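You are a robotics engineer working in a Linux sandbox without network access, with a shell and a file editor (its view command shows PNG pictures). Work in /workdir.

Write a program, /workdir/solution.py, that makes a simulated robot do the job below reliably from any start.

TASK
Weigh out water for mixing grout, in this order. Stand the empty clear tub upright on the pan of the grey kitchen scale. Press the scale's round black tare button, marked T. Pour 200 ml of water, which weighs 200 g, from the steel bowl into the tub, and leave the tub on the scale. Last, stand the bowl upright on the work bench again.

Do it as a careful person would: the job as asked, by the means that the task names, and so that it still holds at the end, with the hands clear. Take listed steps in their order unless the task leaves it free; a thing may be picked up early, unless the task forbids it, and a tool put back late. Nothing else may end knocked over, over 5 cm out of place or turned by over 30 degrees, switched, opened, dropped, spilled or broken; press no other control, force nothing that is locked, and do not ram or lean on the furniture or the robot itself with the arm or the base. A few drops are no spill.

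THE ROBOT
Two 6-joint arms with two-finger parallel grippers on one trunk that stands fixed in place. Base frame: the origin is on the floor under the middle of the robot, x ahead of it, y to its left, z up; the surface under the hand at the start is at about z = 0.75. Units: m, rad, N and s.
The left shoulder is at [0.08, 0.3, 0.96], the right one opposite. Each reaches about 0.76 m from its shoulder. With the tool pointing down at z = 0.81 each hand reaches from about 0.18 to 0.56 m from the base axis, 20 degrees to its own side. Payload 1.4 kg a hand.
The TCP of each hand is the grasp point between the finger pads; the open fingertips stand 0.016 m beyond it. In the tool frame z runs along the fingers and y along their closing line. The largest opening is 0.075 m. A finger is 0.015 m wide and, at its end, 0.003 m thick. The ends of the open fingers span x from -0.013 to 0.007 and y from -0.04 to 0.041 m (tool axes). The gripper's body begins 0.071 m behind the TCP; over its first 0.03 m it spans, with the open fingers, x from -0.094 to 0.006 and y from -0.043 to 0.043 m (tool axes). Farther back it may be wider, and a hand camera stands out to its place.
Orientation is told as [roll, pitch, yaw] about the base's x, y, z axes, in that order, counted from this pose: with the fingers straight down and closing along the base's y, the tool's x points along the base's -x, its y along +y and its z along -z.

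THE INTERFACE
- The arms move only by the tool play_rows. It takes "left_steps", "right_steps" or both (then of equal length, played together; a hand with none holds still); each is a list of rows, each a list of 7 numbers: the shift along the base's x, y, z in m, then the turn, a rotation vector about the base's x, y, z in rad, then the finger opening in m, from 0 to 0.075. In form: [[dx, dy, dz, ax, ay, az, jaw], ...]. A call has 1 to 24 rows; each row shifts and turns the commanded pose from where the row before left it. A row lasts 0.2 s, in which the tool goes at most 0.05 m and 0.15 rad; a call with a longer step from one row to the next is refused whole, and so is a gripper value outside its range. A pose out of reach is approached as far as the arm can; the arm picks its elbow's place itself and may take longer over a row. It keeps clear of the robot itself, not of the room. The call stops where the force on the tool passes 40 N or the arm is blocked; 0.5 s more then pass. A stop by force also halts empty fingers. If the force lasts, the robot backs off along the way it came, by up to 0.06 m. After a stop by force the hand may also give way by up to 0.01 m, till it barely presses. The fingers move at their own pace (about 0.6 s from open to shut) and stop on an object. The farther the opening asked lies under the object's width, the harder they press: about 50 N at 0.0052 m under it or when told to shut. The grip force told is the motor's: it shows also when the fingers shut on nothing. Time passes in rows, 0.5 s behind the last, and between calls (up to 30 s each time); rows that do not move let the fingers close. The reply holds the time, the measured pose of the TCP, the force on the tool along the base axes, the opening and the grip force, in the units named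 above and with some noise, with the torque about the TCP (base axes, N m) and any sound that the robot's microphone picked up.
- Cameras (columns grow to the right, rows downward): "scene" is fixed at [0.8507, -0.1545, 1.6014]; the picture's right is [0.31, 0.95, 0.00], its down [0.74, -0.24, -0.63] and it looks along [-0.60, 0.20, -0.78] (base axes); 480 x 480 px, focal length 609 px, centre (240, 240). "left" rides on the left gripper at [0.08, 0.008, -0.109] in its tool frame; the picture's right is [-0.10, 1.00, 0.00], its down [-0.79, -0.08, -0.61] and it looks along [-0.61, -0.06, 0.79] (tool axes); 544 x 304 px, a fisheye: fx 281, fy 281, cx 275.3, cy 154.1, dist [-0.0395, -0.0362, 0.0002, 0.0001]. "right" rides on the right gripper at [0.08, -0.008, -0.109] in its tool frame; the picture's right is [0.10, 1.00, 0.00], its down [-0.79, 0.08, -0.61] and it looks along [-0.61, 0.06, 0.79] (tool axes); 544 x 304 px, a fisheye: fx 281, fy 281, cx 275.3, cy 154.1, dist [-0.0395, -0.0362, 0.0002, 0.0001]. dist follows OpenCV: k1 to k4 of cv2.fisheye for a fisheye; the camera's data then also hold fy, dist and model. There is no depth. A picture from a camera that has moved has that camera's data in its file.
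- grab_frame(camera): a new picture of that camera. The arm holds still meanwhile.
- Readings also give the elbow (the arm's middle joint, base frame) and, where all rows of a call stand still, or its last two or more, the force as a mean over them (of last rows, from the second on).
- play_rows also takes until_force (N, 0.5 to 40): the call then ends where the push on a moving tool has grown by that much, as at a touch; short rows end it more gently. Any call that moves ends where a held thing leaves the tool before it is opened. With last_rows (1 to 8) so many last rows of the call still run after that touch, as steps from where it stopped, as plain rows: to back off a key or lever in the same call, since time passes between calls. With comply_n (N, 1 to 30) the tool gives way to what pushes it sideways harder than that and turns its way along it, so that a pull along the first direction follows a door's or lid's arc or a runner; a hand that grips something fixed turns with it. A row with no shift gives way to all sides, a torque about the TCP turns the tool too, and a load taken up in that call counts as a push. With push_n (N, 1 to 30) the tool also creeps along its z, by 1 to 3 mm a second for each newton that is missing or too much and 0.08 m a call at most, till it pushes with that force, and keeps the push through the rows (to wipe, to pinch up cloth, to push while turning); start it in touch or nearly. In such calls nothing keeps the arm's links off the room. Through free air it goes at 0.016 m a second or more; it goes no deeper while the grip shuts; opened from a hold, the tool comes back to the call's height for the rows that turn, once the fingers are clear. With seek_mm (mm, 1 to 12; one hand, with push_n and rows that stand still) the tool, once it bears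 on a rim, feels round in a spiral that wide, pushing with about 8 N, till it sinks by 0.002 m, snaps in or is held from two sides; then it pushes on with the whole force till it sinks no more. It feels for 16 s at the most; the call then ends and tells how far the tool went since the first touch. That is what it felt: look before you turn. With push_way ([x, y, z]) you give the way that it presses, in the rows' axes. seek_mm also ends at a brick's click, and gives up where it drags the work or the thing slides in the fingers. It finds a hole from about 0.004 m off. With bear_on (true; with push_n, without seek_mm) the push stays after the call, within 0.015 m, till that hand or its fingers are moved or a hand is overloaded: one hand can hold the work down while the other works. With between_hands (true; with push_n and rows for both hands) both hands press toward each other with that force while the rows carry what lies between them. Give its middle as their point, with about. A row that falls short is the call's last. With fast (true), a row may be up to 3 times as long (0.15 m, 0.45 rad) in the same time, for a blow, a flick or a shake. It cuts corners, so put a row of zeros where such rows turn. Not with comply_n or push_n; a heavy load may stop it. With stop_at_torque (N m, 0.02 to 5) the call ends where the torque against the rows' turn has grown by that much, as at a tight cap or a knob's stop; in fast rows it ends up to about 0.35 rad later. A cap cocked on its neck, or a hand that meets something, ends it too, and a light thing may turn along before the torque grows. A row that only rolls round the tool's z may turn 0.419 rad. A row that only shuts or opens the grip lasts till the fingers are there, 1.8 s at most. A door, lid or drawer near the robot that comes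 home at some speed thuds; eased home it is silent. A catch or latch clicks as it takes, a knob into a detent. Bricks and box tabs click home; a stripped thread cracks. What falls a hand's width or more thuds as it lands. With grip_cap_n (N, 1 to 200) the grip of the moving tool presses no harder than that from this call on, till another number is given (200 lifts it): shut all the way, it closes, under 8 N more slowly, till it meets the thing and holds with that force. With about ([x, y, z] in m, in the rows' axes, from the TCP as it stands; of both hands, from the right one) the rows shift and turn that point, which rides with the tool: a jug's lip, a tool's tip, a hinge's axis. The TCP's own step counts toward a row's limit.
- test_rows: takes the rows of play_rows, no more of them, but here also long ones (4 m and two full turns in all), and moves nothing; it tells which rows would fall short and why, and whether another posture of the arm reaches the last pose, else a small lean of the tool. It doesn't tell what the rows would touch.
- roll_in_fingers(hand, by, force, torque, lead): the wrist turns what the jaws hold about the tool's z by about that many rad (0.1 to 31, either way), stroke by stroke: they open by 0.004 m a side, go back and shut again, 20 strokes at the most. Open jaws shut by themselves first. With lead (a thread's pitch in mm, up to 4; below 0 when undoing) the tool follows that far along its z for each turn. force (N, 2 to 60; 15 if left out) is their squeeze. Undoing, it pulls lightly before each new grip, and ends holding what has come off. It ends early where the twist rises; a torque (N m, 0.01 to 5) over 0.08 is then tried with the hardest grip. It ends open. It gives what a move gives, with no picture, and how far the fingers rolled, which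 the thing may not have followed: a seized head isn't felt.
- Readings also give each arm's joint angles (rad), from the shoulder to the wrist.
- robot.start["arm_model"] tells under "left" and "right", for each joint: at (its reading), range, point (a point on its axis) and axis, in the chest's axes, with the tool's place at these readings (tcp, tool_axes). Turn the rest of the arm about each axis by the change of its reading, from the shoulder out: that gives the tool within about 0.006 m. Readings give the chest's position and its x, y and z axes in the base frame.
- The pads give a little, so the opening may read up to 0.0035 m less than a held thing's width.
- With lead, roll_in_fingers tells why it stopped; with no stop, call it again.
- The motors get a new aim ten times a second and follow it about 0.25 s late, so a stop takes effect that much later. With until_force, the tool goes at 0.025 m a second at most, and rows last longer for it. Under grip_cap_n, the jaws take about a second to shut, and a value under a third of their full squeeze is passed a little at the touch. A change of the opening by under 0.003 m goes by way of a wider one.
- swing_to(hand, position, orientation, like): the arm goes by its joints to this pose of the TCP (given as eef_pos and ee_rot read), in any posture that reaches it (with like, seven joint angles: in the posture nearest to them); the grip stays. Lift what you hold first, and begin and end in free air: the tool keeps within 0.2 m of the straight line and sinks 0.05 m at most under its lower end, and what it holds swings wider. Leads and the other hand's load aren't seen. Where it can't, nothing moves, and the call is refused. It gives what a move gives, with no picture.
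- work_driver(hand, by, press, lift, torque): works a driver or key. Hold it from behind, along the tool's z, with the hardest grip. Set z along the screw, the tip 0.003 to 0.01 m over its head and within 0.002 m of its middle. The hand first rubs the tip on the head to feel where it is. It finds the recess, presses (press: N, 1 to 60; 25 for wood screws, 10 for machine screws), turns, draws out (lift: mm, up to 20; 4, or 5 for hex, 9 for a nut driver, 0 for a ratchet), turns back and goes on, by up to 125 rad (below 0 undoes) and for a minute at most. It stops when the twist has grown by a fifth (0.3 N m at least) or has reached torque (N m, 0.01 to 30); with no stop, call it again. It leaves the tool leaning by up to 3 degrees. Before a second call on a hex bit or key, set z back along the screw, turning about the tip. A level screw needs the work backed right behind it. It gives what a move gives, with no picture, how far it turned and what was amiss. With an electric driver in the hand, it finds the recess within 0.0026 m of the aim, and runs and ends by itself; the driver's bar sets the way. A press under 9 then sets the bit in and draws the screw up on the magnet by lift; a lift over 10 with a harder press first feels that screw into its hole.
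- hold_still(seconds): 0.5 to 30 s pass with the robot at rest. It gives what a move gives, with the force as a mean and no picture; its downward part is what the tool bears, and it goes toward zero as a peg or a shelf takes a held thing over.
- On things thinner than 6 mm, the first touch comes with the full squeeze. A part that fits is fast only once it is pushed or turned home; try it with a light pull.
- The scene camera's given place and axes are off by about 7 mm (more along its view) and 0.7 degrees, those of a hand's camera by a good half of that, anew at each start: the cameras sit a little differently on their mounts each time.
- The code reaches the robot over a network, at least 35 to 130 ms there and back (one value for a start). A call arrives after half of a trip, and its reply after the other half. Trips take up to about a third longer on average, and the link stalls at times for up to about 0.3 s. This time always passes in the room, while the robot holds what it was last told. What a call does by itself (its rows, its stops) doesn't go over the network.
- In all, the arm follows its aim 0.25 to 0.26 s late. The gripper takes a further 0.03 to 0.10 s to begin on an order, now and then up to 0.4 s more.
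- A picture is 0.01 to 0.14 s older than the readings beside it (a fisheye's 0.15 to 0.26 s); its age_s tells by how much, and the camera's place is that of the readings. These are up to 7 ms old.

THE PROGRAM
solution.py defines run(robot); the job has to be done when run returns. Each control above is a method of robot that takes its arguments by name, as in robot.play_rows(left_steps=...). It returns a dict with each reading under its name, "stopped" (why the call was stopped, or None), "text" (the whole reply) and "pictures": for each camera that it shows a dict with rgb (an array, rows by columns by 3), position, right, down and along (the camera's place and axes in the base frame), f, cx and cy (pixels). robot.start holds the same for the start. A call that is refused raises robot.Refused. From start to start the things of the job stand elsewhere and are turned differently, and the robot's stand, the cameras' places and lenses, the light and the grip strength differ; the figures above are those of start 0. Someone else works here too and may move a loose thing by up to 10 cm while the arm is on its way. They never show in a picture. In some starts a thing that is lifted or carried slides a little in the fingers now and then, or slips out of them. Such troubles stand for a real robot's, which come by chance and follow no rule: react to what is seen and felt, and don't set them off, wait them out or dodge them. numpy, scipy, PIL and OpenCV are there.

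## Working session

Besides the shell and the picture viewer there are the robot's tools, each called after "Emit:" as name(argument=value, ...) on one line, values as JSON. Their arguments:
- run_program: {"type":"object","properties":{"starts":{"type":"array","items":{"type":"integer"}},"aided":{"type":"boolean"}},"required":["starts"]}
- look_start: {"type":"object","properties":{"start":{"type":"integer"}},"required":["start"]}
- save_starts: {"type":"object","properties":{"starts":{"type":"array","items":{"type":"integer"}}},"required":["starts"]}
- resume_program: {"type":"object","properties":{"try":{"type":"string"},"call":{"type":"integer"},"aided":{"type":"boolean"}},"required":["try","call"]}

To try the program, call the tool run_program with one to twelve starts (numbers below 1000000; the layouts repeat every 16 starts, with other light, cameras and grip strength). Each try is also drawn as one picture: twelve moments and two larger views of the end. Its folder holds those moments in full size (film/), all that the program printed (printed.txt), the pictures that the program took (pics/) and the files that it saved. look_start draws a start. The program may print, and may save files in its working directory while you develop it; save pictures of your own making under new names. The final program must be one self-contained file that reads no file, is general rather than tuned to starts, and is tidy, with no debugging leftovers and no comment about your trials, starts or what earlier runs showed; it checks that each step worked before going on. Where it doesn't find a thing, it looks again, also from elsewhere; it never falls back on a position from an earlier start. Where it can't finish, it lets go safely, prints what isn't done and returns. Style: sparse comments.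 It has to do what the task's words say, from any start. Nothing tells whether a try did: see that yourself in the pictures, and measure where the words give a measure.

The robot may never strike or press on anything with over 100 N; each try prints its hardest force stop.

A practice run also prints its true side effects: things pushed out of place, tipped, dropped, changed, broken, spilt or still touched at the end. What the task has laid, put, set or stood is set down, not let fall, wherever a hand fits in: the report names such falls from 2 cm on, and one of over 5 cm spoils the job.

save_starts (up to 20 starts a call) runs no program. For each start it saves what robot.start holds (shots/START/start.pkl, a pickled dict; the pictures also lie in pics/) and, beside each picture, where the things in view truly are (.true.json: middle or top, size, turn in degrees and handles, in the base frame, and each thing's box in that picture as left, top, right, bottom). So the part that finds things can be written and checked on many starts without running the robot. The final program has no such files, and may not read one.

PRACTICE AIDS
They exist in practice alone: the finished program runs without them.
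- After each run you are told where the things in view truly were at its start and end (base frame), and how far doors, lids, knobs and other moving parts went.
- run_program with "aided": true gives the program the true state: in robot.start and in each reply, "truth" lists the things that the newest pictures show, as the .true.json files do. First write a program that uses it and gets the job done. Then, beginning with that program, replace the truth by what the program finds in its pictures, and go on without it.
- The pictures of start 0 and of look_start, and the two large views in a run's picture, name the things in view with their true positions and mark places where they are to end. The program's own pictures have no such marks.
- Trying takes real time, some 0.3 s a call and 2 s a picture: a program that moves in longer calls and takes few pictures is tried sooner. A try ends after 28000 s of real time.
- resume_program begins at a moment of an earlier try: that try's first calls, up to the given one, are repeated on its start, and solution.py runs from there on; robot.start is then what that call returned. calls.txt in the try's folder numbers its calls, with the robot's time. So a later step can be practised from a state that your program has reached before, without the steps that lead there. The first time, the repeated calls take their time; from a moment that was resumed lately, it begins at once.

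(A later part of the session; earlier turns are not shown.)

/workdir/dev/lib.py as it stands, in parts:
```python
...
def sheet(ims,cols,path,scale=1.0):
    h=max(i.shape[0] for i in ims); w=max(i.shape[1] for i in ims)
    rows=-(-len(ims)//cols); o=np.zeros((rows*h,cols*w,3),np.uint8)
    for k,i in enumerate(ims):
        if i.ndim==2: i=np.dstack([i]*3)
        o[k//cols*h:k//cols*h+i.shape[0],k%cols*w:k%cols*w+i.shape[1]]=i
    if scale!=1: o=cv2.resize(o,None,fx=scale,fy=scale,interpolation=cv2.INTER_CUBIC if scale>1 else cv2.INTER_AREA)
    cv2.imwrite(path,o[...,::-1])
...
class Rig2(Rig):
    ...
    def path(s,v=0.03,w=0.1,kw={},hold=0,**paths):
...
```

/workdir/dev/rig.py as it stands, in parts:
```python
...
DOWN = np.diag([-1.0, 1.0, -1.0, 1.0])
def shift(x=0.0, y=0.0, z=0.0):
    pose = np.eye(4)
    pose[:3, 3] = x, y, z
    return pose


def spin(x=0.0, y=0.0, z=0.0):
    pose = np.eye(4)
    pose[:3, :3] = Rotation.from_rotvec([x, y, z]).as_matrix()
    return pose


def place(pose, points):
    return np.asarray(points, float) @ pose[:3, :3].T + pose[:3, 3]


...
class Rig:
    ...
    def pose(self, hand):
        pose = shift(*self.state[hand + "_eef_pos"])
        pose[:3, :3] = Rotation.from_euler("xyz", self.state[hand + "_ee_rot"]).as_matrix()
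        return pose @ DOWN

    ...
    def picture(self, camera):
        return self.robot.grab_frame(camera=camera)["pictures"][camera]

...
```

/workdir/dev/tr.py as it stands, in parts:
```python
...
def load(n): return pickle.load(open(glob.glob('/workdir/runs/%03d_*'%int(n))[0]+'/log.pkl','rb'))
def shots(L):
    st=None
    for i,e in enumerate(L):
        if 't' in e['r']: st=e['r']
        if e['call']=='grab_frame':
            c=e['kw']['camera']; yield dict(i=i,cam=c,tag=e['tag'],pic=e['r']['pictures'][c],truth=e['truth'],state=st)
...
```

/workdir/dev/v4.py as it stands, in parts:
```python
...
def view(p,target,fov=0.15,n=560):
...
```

View /workdir/pics/v.png

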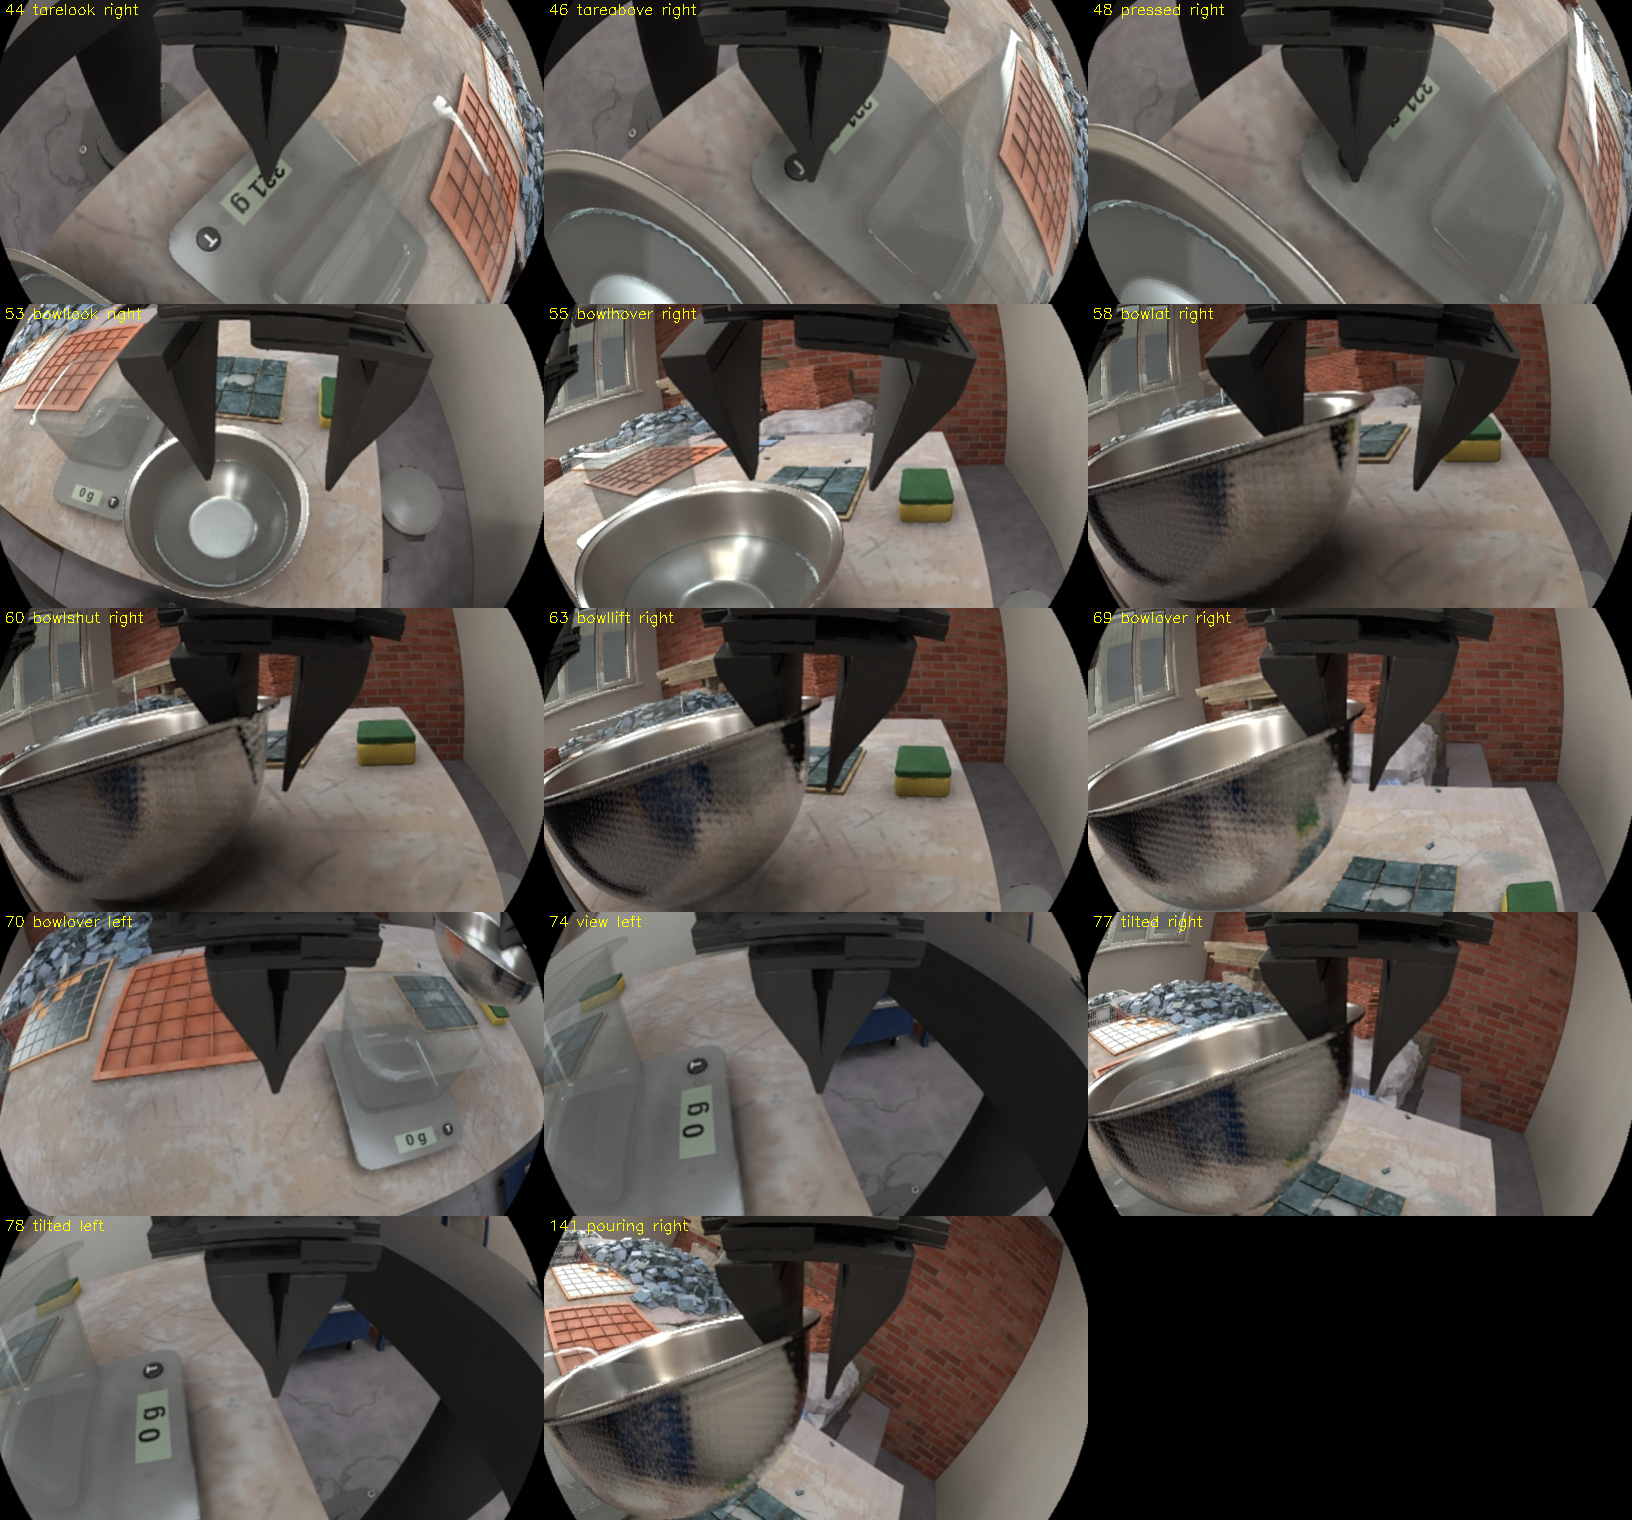

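```bash
cd /workdir; cat > dev/data.py <<'E'
import sys,json,glob,os,pickle; sys.path.insert(0,'/workdir/dev')
import numpy as np
from rig import *
import tr
def poses(truth):
    o={}
    for key,name,z,dy in(('tub','reject tub',None,0),('scale','kitchen scale',None,90),('bowl','water bowl',None,0)):
        if name in truth:
            t=truth[name]; o[key]=shift(*t['centre'][:2],t['centre'][2]-{'tub':0.058,'scale':0.009,'bowl':0.045}[key])@spin(z=np.radians(t['yaw']+dy)); o[key+'tilt']=t['tilt']
    return o
def tool(state,h):
    p=shift(*state[h+'_eef_pos']); p[:3,:3]=Rotation.from_euler('xyz',state[h+'_ee_rot']).as_matrix(); return p@DOWN
def saved(cams=('scene',)):
    for d in sorted(glob.glob('/workdir/shots/*'),key=lambda s:int(s.split('/')[-1])):
        s=pickle.load(open(d+'/start.pkl','rb')); truth={}
        for f in glob.glob(d+'/pics/*.true.json'):
            truth.update({t['name']:t for t in json.load(open(f))['things']})
        for c in cams:
            yield dict(name='s'+d.split('/')[-1],cam=c,tag='start',pic=s['pictures'][c],truth=truth,true=poses(truth),state=s,tool=None if c=='scene' else tool(s,c))
def logged(runs,tags=None,cams=None):
    for n in runs:
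        for s in tr.shots(tr.load(n)):
            if (tags is None or s['tag'] in tags) and (cams is None or s['cam'] in cams):
                s.update(name=f"r{n}.{s['i']}",true=poses(s['truth']),tool=None if s['cam']=='scene' else tool(s['state'],s['cam'])); yield s
if __name__=='__main__':
    for s in saved():
        t=s['truth']; print(s['name'],*[(t[n]['centre'],t[n]['yaw']) for n in('reject tub','water bowl','kitchen scale')],t['work bench']['top'][2],np.round(s['pic']['position'],2))
    print({(n,tuple(s['truth'][n]['size'])) for s in saved() for n in('reject tub','water bowl','kitchen scale')})
E
python3 dev/data.py | tail -22
```

```text
s15 ([0.352, 0.193, 0.808], -86.0) ([0.338, -0.282, 0.795], -106.0) ([0.42, -0.02, 0.759], -90.0) 0.75 [1.02 0.17 1.34]
s16 ([0.356, 0.261, 0.808], 40.0) ([0.333, -0.281, 0.795], 82.0) ([0.42, -0.07, 0.759], -90.0) 0.75 [1.08 0.08 1.34]
s17 ([0.35, 0.229, 0.808], -119.0) ([0.354, -0.302, 0.795], -131.0) ([0.42, -0.02, 0.759], -90.0) 0.75 [ 1.05 -0.09  1.44]
s18 ([0.357, 0.291, 0.808], -129.0) ([0.385, -0.295, 0.795], 9.0) ([0.42, -0.02, 0.759], -90.0) 0.75 [ 0.89 -0.67  1.82]
s19 ([0.337, 0.205, 0.808], 121.0) ([0.357, -0.229, 0.795], 171.0) ([0.42, -0.02, 0.759], -90.0) 0.75 [0.8  0.18 1.58]
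s20 ([0.454, 0.301, 0.808], 71.0) ([0.423, -0.332, 0.795], 175.0) ([0.52, -0.02, 0.759], -90.0) 0.75 [ 1.12 -0.36  1.37]
s21 ([0.388, 0.177, 0.808], 55.0) ([0.441, -0.415, 0.795], -93.0) ([0.47, -0.07, 0.759], -90.0) 0.75 [ 0.85 -0.61  1.51]
s22 ([0.399, 0.267, 0.808], -134.0) ([0.369, -0.323, 0.795], -88.0) ([0.47, -0.07, 0.759], -90.0) 0.75 [ 1.21 -0.34  1.77]
s23 ([0.396, 0.247, 0.808], 101.0) ([0.391, -0.335, 0.795], 73.0) ([0.47, -0.07, 0.759], -90.0) 0.75 [-0.02 -0.85  1.77]
s24 ([0.309, 0.18, 0.808], 90.0) ([0.367, -0.269, 0.795], -28.0) ([0.42, -0.02, 0.759], -90.0) 0.75 [0.92 0.43 1.85]
s25 ([0.332, 0.146, 0.808], 161.0) ([0.364, -0.355, 0.795], -26.0) ([0.42, -0.07, 0.759], -90.0) 0.75 [ 0.85 -0.5   1.51]
s26 ([0.407, 0.198, 0.808], -170.0) ([0.405, -0.262, 0.795], -106.0) ([0.47, -0.02, 0.759], -90.0) 0.75 [0.61 0.4  1.6 ]
s27 ([0.363, 0.233, 0.808], 49.0) ([0.379, -0.296, 0.795], 173.0) ([0.42, -0.02, 0.759], -90.0) 0.75 [ 0.93 -0.46  1.38]
s28 ([0.338, 0.21, 0.808], -86.0) ([0.317, -0.377, 0.795], -91.0) ([0.42, -0.07, 0.759], -90.0) 0.75 [ 0.91 -0.57  1.35]
s29 ([0.353, 0.166, 0.808], 106.0) ([0.336, -0.299, 0.795], -6.0) ([0.42, -0.07, 0.759], -90.0) 0.75 [0.8  0.38 1.46]
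s30 ([0.414, 0.15, 0.808], -125.0) ([0.388, -0.332, 0.795], 81.0) ([0.47, -0.07, 0.759], -90.0) 0.75 [0.88 0.38 1.45]
s31 ([0.352, 0.193, 0.808], -86.0) ([0.338, -0.282, 0.795], -106.0) ([0.42, -0.02, 0.759], -90.0) 0.75 [0.71 0.3  1.59]
s32 ([0.351, 0.26, 0.808], 41.0) ([0.333, -0.281, 0.795], 82.0) ([0.42, -0.07, 0.759], -90.0) 0.75 [ 0.87 -0.12  1.59]
s33 ([0.35, 0.229, 0.808], -119.0) ([0.354, -0.302, 0.795], -131.0) ([0.42, -0.02, 0.759], -90.0) 0.75 [ 1.05 -0.56  1.78]
s34 ([0.357, 0.291, 0.808], -129.0) ([0.385, -0.295, 0.795], 9.0) ([0.42, -0.02, 0.759], -90.0) 0.75 [ 0.95 -0.43  1.42]
s35 ([0.337, 0.205, 0.808], 121.0) ([0.357, -0.229, 0.795], 171.0) ([0.42, -0.02, 0.759], -90.0) 0.75 [ 1.04 -0.13  1.32]
{('kitchen scale', (0.17, 0.22, 0.018)), ('reject tub', (0.176, 0.162, 0.116)), ('water bowl', (0.19, 0.187, 0.09))}
```

```bash
cd /workdir; cat > dev/see.py <<'E'
import cv2
import numpy as np
from scipy import ndimage
from scipy.spatial.transform import Rotation
from rig import *

BENCH = 0.75


class View:
    """A picture, with its edges kept as fields that outlines can be laid over."""

    def __init__(self, picture, tool=None):
        self.lens = picture
        self.rgb = picture["rgb"].astype(np.float32)
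        self.tool = tool
        self.pose = np.eye(4)
        self.pose[:3] = np.column_stack([picture[k] for k in ("right", "down", "along", "position")])
        self.fields = {}

    def project(self, points):
        """Pixels of points given in the camera's axes."""
        lens = self.lens
        x, y, z = points[..., 0], points[..., 1], points[..., 2]
        if "dist" in lens:
            radius = np.sqrt(x * x + y * y) + 1e-9
            angle = np.minimum(np.arctan2(radius, z), 1.25)
            a2 = angle * angle
            k1, k2, k3, k4 = map(float, lens["dist"])
            gain = angle * (1 + a2 * (k1 + a2 * (k2 + a2 * (k3 + a2 * k4)))) / radius
        else:
            gain = 1 / np.maximum(z, 1e-3)
        return (float(lens["cx"]) + float(lens["f"]) * x * gain,
                float(lens["cy"]) + float(lens.get("fy", lens["f"])) * y * gain)

    def sample(self, image, pose, points):
        u, v = self.project(place(np.linalg.inv(self.pose) @ pose, points).astype(np.float32))
        return cv2.remap(image, u, v, cv2.INTER_CUBIC)
E
cat > dev/v10.py <<'E'
from data import *
from see import *
from lib import sheet
ims=[]
def top(s,pose,w,h,res):
    v=View(s['pic']); X,Y=np.meshgrid(np.arange(-w,w,res),np.arange(-h,h,res))
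    return np.clip(v.sample(v.rgb,pose,np.dstack([-Y,-X,0*X])),0,255).astype(np.uint8)
for s in logged([10],['survey','survey2','tarelook','check'],['left','right','scene']):
    if s['i'] in(5,8,44,3,39,40): ims.append(top(s,s['true']['scale']@shift(z=0.018),0.125,0.15,0.0005))
sheet(ims,3,'/workdir/pics/v.png')
E
python3 dev/v10.py
```

```text
(no output)
```

View /workdir/pics/v.png

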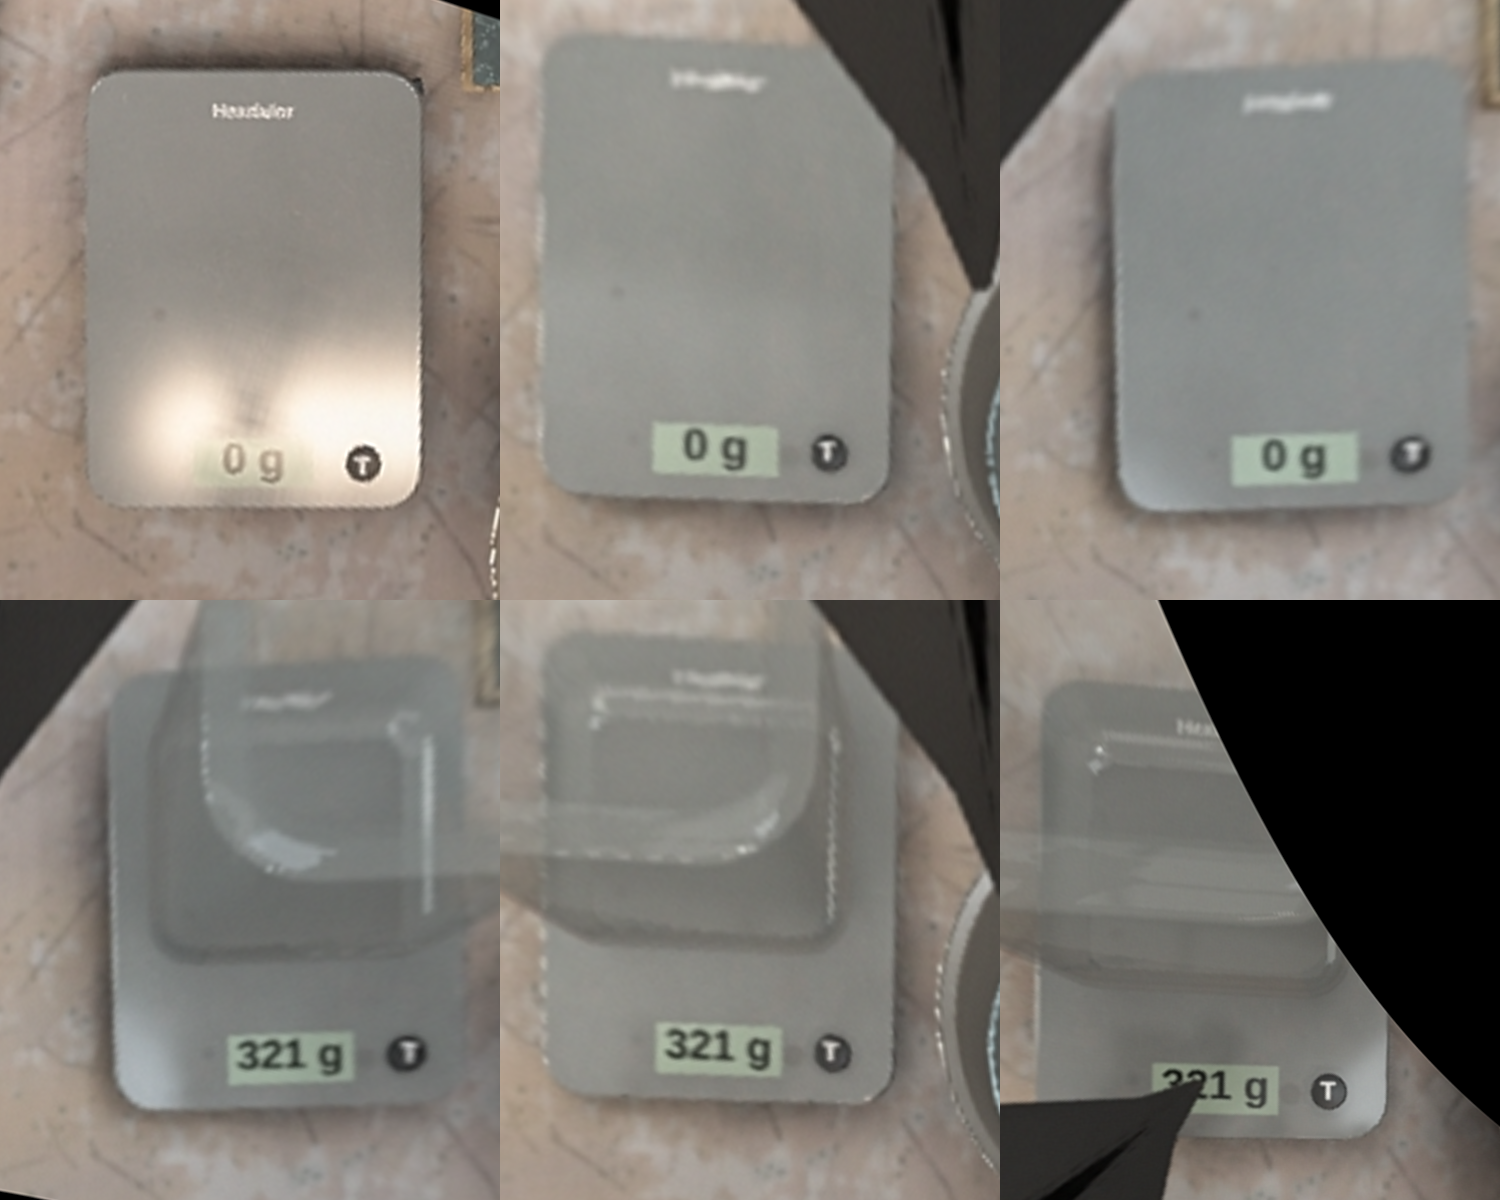

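```bash
cd /workdir; cat > dev/see.py <<'E'
import cv2
import numpy as np
from scipy import ndimage
from scipy.spatial.transform import Rotation
from rig import *

BENCH = 0.75
SCALE_TOP = 0.018
DISPLAY = shift(-0.086, 0.0, SCALE_TOP)
BUTTON = shift(-0.086, -0.055, SCALE_TOP + 0.003)
PAN = shift(0.018, 0.0, SCALE_TOP)
TUB_HALF = (0.088, 0.081)
TUB_HEIGHT = 0.116
BOWL_RADIUS = 0.094
BOWL_HEIGHT = 0.09


def ring(half_x, half_y, corner, z, spacing):
    """Short anticlockwise strokes along a level rectangle with round corners."""
    angles = np.linspace(0, 2 * np.pi, 128, endpoint=False) + np.pi / 128
    out = np.column_stack([np.cos(angles), np.sin(angles)])
    path = np.sign(out) * (half_x - corner, half_y - corner) + corner * out
    path = np.vstack([path, path[:1]])
    run = np.r_[0, np.cumsum(np.linalg.norm(np.diff(path, axis=0), axis=1))]
    at = np.linspace(0, run[-1], round(run[-1] / spacing), endpoint=False)[:, None] + (0, 0.001)
    return np.dstack([np.interp(at, run, path[:, 0]), np.interp(at, run, path[:, 1]), np.full(at.shape, z)])


class Shape:
    """Strokes along a thing's edges. Each weighs three signs: lighter inside, redder inside, any edge."""

    def __init__(self, *parts):
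        self.strokes = np.concatenate([strokes for strokes, _ in parts]).astype(np.float32)
        self.weights = np.concatenate([np.tile(w, (len(strokes), 1)) for strokes, w in parts]).astype(np.float32)

    def seen_from(self, eyes):
        return self.strokes, self.weights


SCALE = Shape((ring(0.109, 0.0845, 0.018, SCALE_TOP, 0.01), (0.0, -0.6, 0.5)),
              (place(DISPLAY, ring(0.0115, 0.03, 0.001, 0.0, 0.005)), (0.5, -0.5, 0.0)),
              (place(BUTTON, ring(0.009, 0.009, 0.009, 0.0, 0.003)), (-1.0, 0.0, 0.0)))
BOWL = Shape((ring(*[BOWL_RADIUS] * 3, BOWL_HEIGHT - 0.001, 0.007), (0.0, -0.3, 1.0)),
             (ring(*[0.086] * 3, BOWL_HEIGHT - 0.002, 0.014), (0.0, 0.0, 0.5)),
             (ring(*[0.04] * 3, 0.002, 0.012), (0.0, 0.0, 0.5)))


class View:
    """A picture, with its edges kept as fields that outlines can be laid over."""

    def __init__(self, picture, tool=None):
        self.lens = picture
        self.rgb = picture["rgb"].astype(np.float32)
        self.pose = np.eye(4)
        self.pose[:3] = np.column_stack([picture[k] for k in ("right", "down", "along", "position")])
        self.on_hand = tool is not None
        self.pivot = (tool if self.on_hand else self.pose)[:3, 3]
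        self.lean = 0.05 if self.on_hand else 0.008
        self.fields = {}

    def project(self, points):
        """Pixels of points given in the camera's axes."""
        lens = self.lens
        x, y, z = points[..., 0], points[..., 1], points[..., 2]
        if "dist" in lens:
            radius = np.sqrt(x * x + y * y) + 1e-9
            angle = np.minimum(np.arctan2(radius, z), 1.25)
            a2 = angle * angle
            k1, k2, k3, k4 = map(float, lens["dist"])
            gain = angle * (1 + a2 * (k1 + a2 * (k2 + a2 * (k3 + a2 * k4)))) / radius
        else:
            gain = 1 / np.maximum(z, 1e-3)
        return (float(lens["cx"]) + float(lens["f"]) * x * gain,
                float(lens["cy"]) + float(lens.get("fy", lens["f"])) * y * gain)

    def sample(self, image, pose, points):
        u, v = self.project(place(np.linalg.inv(self.pose) @ pose, points).astype(np.float32))
        return cv2.remap(image, u, v, cv2.INTER_CUBIC)

    def clear(self):
        """Where the picture shows the room, not the lens's border or the hand's own fingers."""
        if not self.on_hand:
            return np.ones(self.rgb.shape[:2], bool)
        grey = cv2.GaussianBlur(self.rgb.mean(2), (0, 0), 1.0)
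        dark = grey < 1.45 * np.median(grey[-25:, 200:350])
        dark[:100] = False
        blobs, _ = ndimage.label(ndimage.binary_opening(dark))
        fingers = np.isin(blobs, blobs[-25:, 200:350]) & dark
        return ~ndimage.binary_dilation(fingers | (grey < 6), iterations=3)

    def field(self, blur):
        blur = 0.0 if blur < 0.6 else 1.5 ** round(np.log(blur) / np.log(1.5))
        if not self.fields:
            level, clear = np.log(self.rgb + 12), self.clear()
            slopes = []
            for channel, width in ((level.mean(2), 0.7), (level[..., 0] - level[..., 1], 1.3)):
                dy, dx = np.gradient(cv2.GaussianBlur(channel, (0, 0), width))
                power = dx * dx + dy * dy
                usual = 0.5 * (power + cv2.GaussianBlur(power, (0, 0), 2.0)) + 2 * np.median(power[clear]) + 1e-7
                slopes.append((dx + 1j * dy) * clear / np.sqrt(usual))
            slopes.append(slopes[0] ** 2)
            self.fields[0.0] = np.array([np.dstack([s.real, s.imag]) for s in slopes], np.float32)
        if blur not in self.fields:
            self.fields[blur] = [cv2.GaussianBlur(f, (0, 0), blur) * np.float32(np.hypot(1, 0.5 * blur))
                                 for f in self.fields[0.0]]
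        return self.fields[blur]

    def signs(self, strokes, local, blur):
        ends = strokes.reshape(*strokes.shape[:-3], -1, 3) @ local[:, :3, :3].transpose(0, 2, 1) + local[:, None, :3, 3]
        u, v = self.project(ends)
        inward = (v[:, 1::2] - v[:, ::2]) - 1j * (u[:, 1::2] - u[:, ::2])
        inward /= np.abs(inward) + 1e-9
        u, v = np.ascontiguousarray(u[:, ::2]), np.ascontiguousarray(v[:, ::2])
        pixels = blur * self.lens["f"] / np.linalg.norm(local[:, :3, 3].mean(0))
        found = [cv2.remap(f, u, v, cv2.INTER_LINEAR) for f in self.field(pixels)]
        return np.stack([f[..., 0] * way.real + f[..., 1] * way.imag
                         for f, way in zip(found, (inward, inward, inward * inward))], -1)

    def match(self, shape, poses, blur):
        """How well the shape's edges lie on the picture's, for each of the poses."""
        values = []
        for first in range(0, len(poses), 1000):
            local = (np.linalg.inv(self.pose) @ poses[first:first + 1000]).astype(np.float32)
            strokes, weights = shape.seen_from(-np.einsum("nij,ni->nj", local[:, :3, :3], local[:, :3, 3]))
            values.append((self.signs(strokes, local, blur) * weights).sum((1, 2)))
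        return np.concatenate(values)

    def oddness(self, poses, level):
        """How far the camera would have to be out for things that stand on that level to appear so."""
        up, offset = poses[:, :3, 2], poses[:, :3, 3] - self.pivot
        height = self.pivot[2] + (up * offset).sum(1) - level
        return (up[:, :2] ** 2).sum(1) / self.lean ** 2 + (height / 0.007) ** 2

    def fit(self, shape, guess, level, reach=0.008, turn=0.08):
        """The nearby pose at which the shape lies best on the picture, and how well."""
        random = np.random.default_rng(0)
        mean = np.zeros(6)
        lean = min(self.lean, 0.035)
        spread = np.diag(np.square([reach, reach, 0.005, lean, lean, turn]))
        for blur in np.geomspace(0.6 * reach, 0.0005, 18):
            tries = random.multivariate_normal(mean, spread, 200)
            poses = moved(guess, tries)
            value = self.match(shape, poses, blur) - self.oddness(poses, level)
            best = tries[np.argsort(-value)[:20]]
            spread = 0.4 * spread + 0.6 * (best - mean).T @ (best - mean) / len(best)
            mean = best.mean(0)
        pose = moved(guess, mean[None])
        return pose[0], float((self.match(shape, pose, 0.0) - self.oddness(pose, level))[0])

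    def upright(self, pose):
        """Where a standing thing is, taking its apparent lean for the camera's error."""
        error = shift(*self.pivot) @ spin(*np.cross(pose[:3, 2], (0, 0, 1))) @ shift(*-self.pivot)
        return error @ pose


def moved(pose, steps):
    poses = np.tile(np.eye(4), (len(steps), 1, 1))
    poses[:, :3, :3] = Rotation.from_rotvec(steps[:, 3:]).as_matrix() @ pose[:3, :3]
    poses[:, :3, 3] = pose[:3, 3] + steps[:, :3]
    return poses


def heading(pose):
    return np.arctan2(pose[1, 0], pose[0, 0])


def sweep(view, shape, level, xs, ys, yaws, count=4):
    grid = np.stack(np.meshgrid(xs, ys, [level], [0], [0], yaws, indexing="ij"), -1).reshape(-1, 6)
    poses = moved(np.eye(4), grid)
    value = view.match(shape, poses, 0.003).reshape(len(xs), len(ys), len(yaws))
    peaks = np.flatnonzero(value == ndimage.maximum_filter(value, 5))
    return poses[peaks[np.argsort(-value.ravel()[peaks])[:count]]]
E
cat > dev/t1.py <<'E'
from data import *
from see import *
import time,itertools
from lib import sheet
def draw(v,shape,pose,im=None,col=(0,255,0),k=2):
    if im is None: im=cv2.resize(v.lens['rgb'],None,fx=k,fy=k,interpolation=cv2.INTER_CUBIC)
    local=np.linalg.inv(v.pose)@pose; st,w=shape.seen_from(np.linalg.inv(local)[None,:3,3].astype(np.float32))
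    st=st.reshape(-1,2,3); u,vv=v.project(place(local,st[:,0]))
    for a,b in zip(u,vv): cv2.circle(im,(int(round((a+.5)*k-.5)),int(round((b+.5)*k-.5))),1,col,-1)
    return im
def err(p,t,mod=2*np.pi):
    return np.r_[(p-t)[:3,3]*1000,np.degrees((heading(p)-heading(t)+mod/2)%mod-mod/2)]
if __name__=='__main__':
  for s in itertools.chain(saved(),logged([10],['survey','survey2','check'])):
    v=View(s['pic'],s['tool']); out=[s['name'],s['cam']]; t0=time.time()
    for key,shape,xs,ys,yaws in(('scale',SCALE,np.arange(0.3,0.65,0.007),np.arange(-0.22,0.15,0.007),np.arange(-0.3,0.31,0.1)),('bowl',BOWL,np.arange(0.2,0.6,0.006),np.arange(-0.55,-0.1,0.006),[0.])):
        fits=sorted([v.fit(shape,g,BENCH) for g in sweep(v,shape,BENCH,xs,ys,yaws,3)],key=lambda f:-f[1])
        p=v.upright(fits[0][0]); e=err(p,s['true'][key]); other=[f[1] for f in fits if np.linalg.norm((f[0]-fits[0][0])[:2,3])>0.03]
        out+=['|',key,np.round(e if key=='scale' else e[:3]).astype(int),round(fits[0][1]),round(max(other+[0]))]
    print(*out,'%.1fs'%(time.time()-t0))
E
cd dev; python3 t1.py
```

```text
s0 scene | scale [ 6  1 -5  0] 118 71 | bowl [8 3 0] 59 36 1.4s
s1 scene | scale [-3 15 -3  0] 131 52 | bowl [-7  8  1] 75 49 1.2s
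s2 scene | scale [ 5 -2 -1  1] 124 65 | bowl [9 0 3] 67 38 1.2s
s3 scene | scale [ 7 -6  3  1] 112 48 | bowl [-13 -20  -5] 82 41 1.3s
s4 scene | scale [-12  -8  -1   0] 128 62 | bowl [-16  -4   0] 85 43 1.5s
s5 scene | scale [-15 -29  -3   2] 110 51 | bowl [ -8 -29   0] 89 36 1.2s
s6 scene | scale [  1 -12  -1   1] 131 54 | bowl [-12 -11   0] 75 44 1.1s
s7 scene | scale [ 9 -5 -4  0] 127 62 | bowl [ -5 -13  -8] 63 34 1.1s
s8 scene | scale [ 2  3 -1  0] 117 59 | bowl [-16  -5  -7] 81 37 1.2s
s9 scene | scale [ 0 -1 -2  1] 120 42 | bowl [-1 -8 -4] 75 31 1.3s
s10 scene | scale [10  6  3  1] 117 43 | bowl [-11   6  -9] 93 46 1.1s
s11 scene | scale [11 -9  2  1] 124 65 | bowl [ -8 -23  -8] 71 35 1.2s
s12 scene | scale [ 3  7 -2  0] 131 66 | bowl [14  7  2] 88 44 1.2s
s13 scene | scale [-5 -2  4  0] 85 46 | bowl [12 -1 -6] 65 44 1.1s
s14 scene | scale [-2 -3  0  0] 121 44 | bowl [-15   1  -7] 76 39 1.2s
s15 scene | scale [ 4 -1  2  0] 117 55 | bowl [-7 -4  5] 68 35 1.2s
s16 scene | scale [-2  6 -6  0] 114 55 | bowl [ 5 13 -2] 67 32 1.3s
s17 scene | scale [-1 -5  1  1] 109 55 | bowl [-22 -16  -7] 63 38 1.0s
s18 scene | scale [ 2 17  7  0] 124 50 | bowl [-20  36  -4] 83 34 1.2s
s19 scene | scale [ 4 -1  0  0] 115 60 | bowl [ 2 -6 -4] 86 42 1.1s
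s20 scene | scale [-7  4 -2  1] 127 42 | bowl [-25   3 -13] 87 49 1.0s
s21 scene | scale [-15  -9  -2   1] 124 58 | bowl [-23  -9 -10] 98 42 1.0s
s22 scene | scale [ 2  7 -5  1] 129 64 | bowl [ 3  6 -1] 73 41 1.1s
s23 scene | scale [ -4 -11  -1  -1] 89 39 | bowl [ -6 -12   2] 94 50 1.2s
s24 scene | scale [-5 -6 -2  0] 125 48 | bowl [-22 -23  -4] 83 51 1.1s
s25 scene | scale [ 6  0 -7  0] 107 49 | bowl [11 -3  2] 76 40 1.1s
s26 scene | scale [ 1 -7 -2  0] 128 45 | bowl [ 5 -7  4] 70 51 1.1s
s27 scene | scale [  5 -10  -1   1] 123 63 | bowl [ -7 -10  -8] 58 35 1.2s
s28 scene | scale [-8 -1 -5  1] 118 57 | bowl [-1  0 -5] 90 44 1.0s
s29 scene | scale [16  9  8  0] 124 43 | bowl [15 10  8] 74 40 1.1s
s30 scene | scale [-5 -2 -2  0] 126 47 | bowl [ 3 11 -2] 67 33 1.0s
s31 scene | scale [11  4  8 -1] 127 48 | bowl [-7 -1  3] 82 51 1.0s
s32 scene | scale [19  4 -3  1] 126 69 | bowl [21 -5  0] 59 30 0.9s
s33 scene | scale [ 2 13 -1  0] 130 55 | bowl [ 9 11  2] 84 32 1.2s
s34 scene | scale [7 9 0 0] 128 58 | bowl [-21  12 -11] 66 35 1.2s
s35 scene | scale [ 3 14 -7  0] 114 37 | bowl [-21   7 -11] 86 43 1.1s
r10.3 scene | scale [ 6  1 -5  0] 115 67 | bowl [15  0  4] 83 44 1.3s
r10.4 left | scale [13  9 -2  0] 115 61 | bowl [297  42   0] 94 81 1.2s
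r10.5 right | scale [-2  9  0 -1] 126 55 | bowl [14  0 -3] 92 35 1.3s
r10.7 scene | scale [ 6  1 -5  0] 116 70 | bowl [16 -1  4] 91 45 1.4s
r10.8 left | scale [ 5 -6 -4  1] 127 51 | bowl [  7 -11   1] 94 58 1.4s
r10.9 right | scale [ 8  3  6 -4] 90 56 | bowl [-1 -5  5] 121 50 1.3s
r10.39 left | scale [ 5 -6 -3  1] 119 42 | bowl [ 12 -26  -6] 71 54 1.3s
r10.40 right | scale [ 2  3  1 -1] 118 43 | bowl [-1 -7 -1] 84 34 1.4s
r10.41 scene | scale [ 7  1 -3  0] 112 60 | bowl [ 6 -7 -4] 50 48 1.3s
```

```bash
cd /workdir/dev; cat > t2.py <<'E'
from t1 import *
def crop(v,im,pose,r,size,k):
    c=place(np.linalg.inv(v.pose)@pose,[0,0,0.05]); u,w=v.project(c); rr=r*v.lens['f']/np.linalg.norm(c)*k
    M=np.array([[2*rr/size,0,u*k-rr],[0,2*rr/size,w*k-rr]])
    return cv2.warpAffine(im,M,(size,size),flags=cv2.WARP_INVERSE_MAP|cv2.INTER_LINEAR)
if __name__=='__main__':
  ims=[]
  for s in itertools.chain([s for s in saved() if s['name'] in('s8','s20','s34')],logged([10],['survey','survey2','bowllook','bowlhover','bowlat','bowlshut'],['right'])):
    v=View(s['pic'],s['tool'])
    p,val=v.fit(BOWL,s['true']['bowl'],BENCH)
    ims.append(crop(v,draw(v,BOWL,p,k=4),p,0.125,520,4)); print(s['name'],round(val),np.round(err(v.upright(p),s['true']['bowl'])[:3]),np.round(np.degrees(p[:2,2]),1))
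  sheet(ims,3,'/workdir/pics/v.png')
E
python3 t2.py
```

```text
s8 82 [-17.  -4.  -6.] [-0.  0.]
s20 85 [-26.   3. -14.] [-0.6  0.3]
s34 67 [-21.  12. -11.] [-0.5  0.2]
r10.5 92 [13. -1. -3.] [ 1.  -2.9]
r10.9 120 [-1. -5.  5.] [-3.6  1.5]
r10.53 101 [10. -7. -4.] [-0.8 -2.6]
r10.55 52 [-1. -6.  4.] [-2.5 -1.3]
r10.58 82 [71. 32. 10.] [0.1 2.9]
r10.60 71 [21. 10. 10.] [0.1 2.9]
```

View /workdir/pics/v.png

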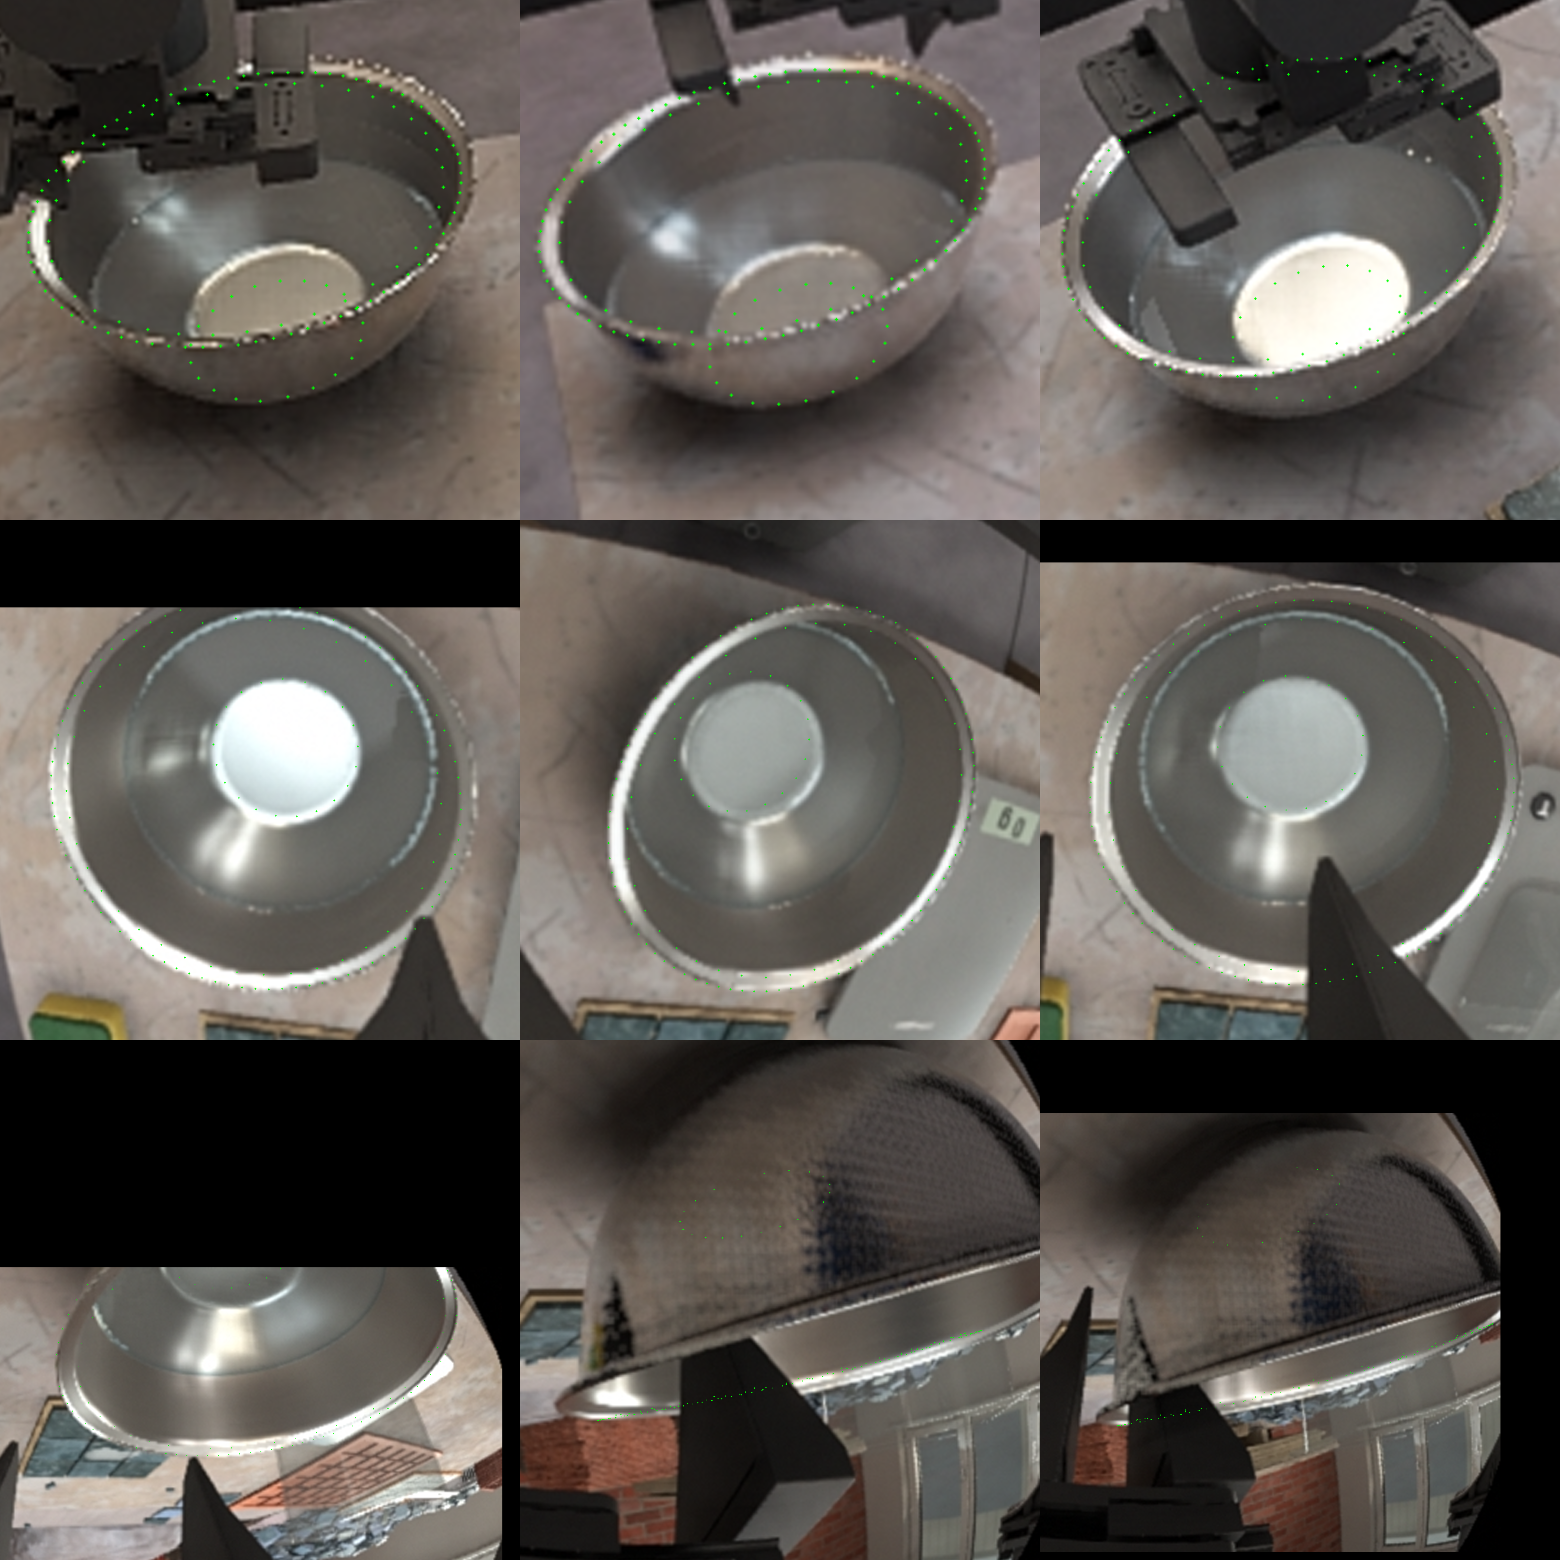

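```bash
cd /workdir/dev; cat > t3.py <<'E'
from t1 import *
import see
np.set_printoptions(linewidth=200,suppress=True)
B=Shape((ring(*[0.094]*3,0.089,0.007),(0.0,-0.3,0.8)),(ring(*[0.087]*3,0.088,0.01),(-0.6,0.0,0.2)),(ring(*[0.04]*3,0.004,0.008),(0.7,0.0,0.0)))
F=[]
for s in itertools.chain(saved(('scene',)),logged([3,4,6,7,8,9,10],['survey','survey2','bowllook','bowlhover'],['right'])):
    v=View(s['pic'],s['tool']); t=s['true']['bowl']
    g=sweep(v,B,BENCH,t[0,3]+np.arange(-.036,.037,.004),t[1,3]+np.arange(-.036,.037,.004),[0.],2)
    p,val=max([v.fit(B,x,BENCH,reach=0.005) for x in g],key=lambda f:f[1])
    e=err(v.upright(p),t)[:3]
    if s['cam']=='scene':
        q,_=max([v.fit(SCALE,x,BENCH) for x in sweep(v,SCALE,BENCH,np.arange(0.35,0.6,0.007),np.arange(-0.15,0.05,0.007),[0.],2)],key=lambda f:f[1]); e2=e-err(v.upright(q),s['true']['scale'])[:3]
    else: e2=e
    F.append((s,v,p,e2)); 
E=np.array([f[3] for f in F if f[0]['cam']=='scene']); print('scene',E.mean(0).round(1),E.std(0).round(1))
for cam in('scene','right'):
  for z,rs in((0.089,np.arange(0.082,0.0991,0.0015)),(0.004,np.arange(0.034,0.0461,0.0015))):
    print(cam,z,np.round(rs*1000,1))
    R=np.array([[v.signs(ring(r,r,r,z,0.004).astype(np.float32),(np.linalg.inv(v.pose)@p)[None].astype(np.float32),0.0).mean((0,1)) for r in rs] for s,v,p,e in F if s['cam']==cam]).mean(0)
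    print(R.T.round(2))
E
python3 t3.py
```

```text
Traceback (most recent call last):
  File "/workdir/dev/t3.py", line 6, in <module>
    for s in itertools.chain(saved(('scene',)),logged([3,4,6,7,8,9,10],['survey','survey2','bowllook','bowlhover'],['right'])):
             ~~~~~~~~~~~~~~~^^^^^^^^^^^^^^^^^^^^^^^^^^^^^^^^^^^^^^^^^^^^^^^^^^^^^^^^^^^^^^^^^^^^^^^^^^^^^^^^^^^^^^^^^^^^^^^^^^
  File "/workdir/dev/data.py", line 22, in logged
    for s in tr.shots(tr.load(n)):
             ~~~~~~~~^^^^^^^^^^^^
  File "/workdir/dev/tr.py", line 7, in shots
    if 't' in e['r']: st=e['r']
              ~^^^^^
KeyError: 'r'
```

```bash
cd /workdir/dev; sed -i 's/logged(\[3,4,6,7,8,9,10\]/logged([10]/' t3.py; python3 t3.py
```

```text
scene [-1.2  0.2  1.1] [10.5  6.3  5.1]
scene 0.089 [82.  83.5 85.  86.5 88.  89.5 91.  92.5 94.  95.5 97.  98.5]
[[-0.12 -0.22 -0.32 -0.4  -0.38 -0.22  0.02  0.22  0.28  0.22  0.13  0.07]
 [-0.11 -0.14 -0.16 -0.17 -0.21 -0.29 -0.37 -0.41 -0.39 -0.32 -0.23 -0.13]
 [ 0.17  0.28  0.4   0.49  0.48  0.34  0.3   0.46  0.61  0.49  0.29  0.17]]
scene 0.004 [34.  35.5 37.  38.5 40.  41.5 43.  44.5 46. ]
[[ 0.28  0.3   0.32  0.33  0.33  0.31  0.28  0.25  0.22]
 [-0.06 -0.04 -0.01  0.01  0.03  0.04  0.05  0.06  0.06]
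 [ 0.19  0.23  0.26  0.28  0.29  0.29  0.29  0.29  0.28]]
right 0.089 [82.  83.5 85.  86.5 88.  89.5 91.  92.5 94.  95.5 97.  98.5]
[[-0.23 -0.33 -0.59 -0.82 -0.64 -0.22  0.07  0.25  0.26  0.11  0.04  0.02]
 [ 0.16  0.27  0.39  0.48  0.41  0.15 -0.15 -0.36 -0.43 -0.38 -0.2  -0.05]
 [ 0.31  0.45  0.58  0.84  0.67  0.28  0.32  0.51  0.75  0.54  0.27  0.15]]
right 0.004 [34.  35.5 37.  38.5 40.  41.5 43.  44.5 46. ]
[[ 0.18  0.21  0.29  0.36  0.39  0.31  0.19  0.11  0.07]
 [-0.15 -0.18 -0.22 -0.29 -0.39 -0.44 -0.44 -0.4  -0.35]
 [ 0.26  0.36  0.44  0.47  0.51  0.47  0.33  0.22  0.19]]
```

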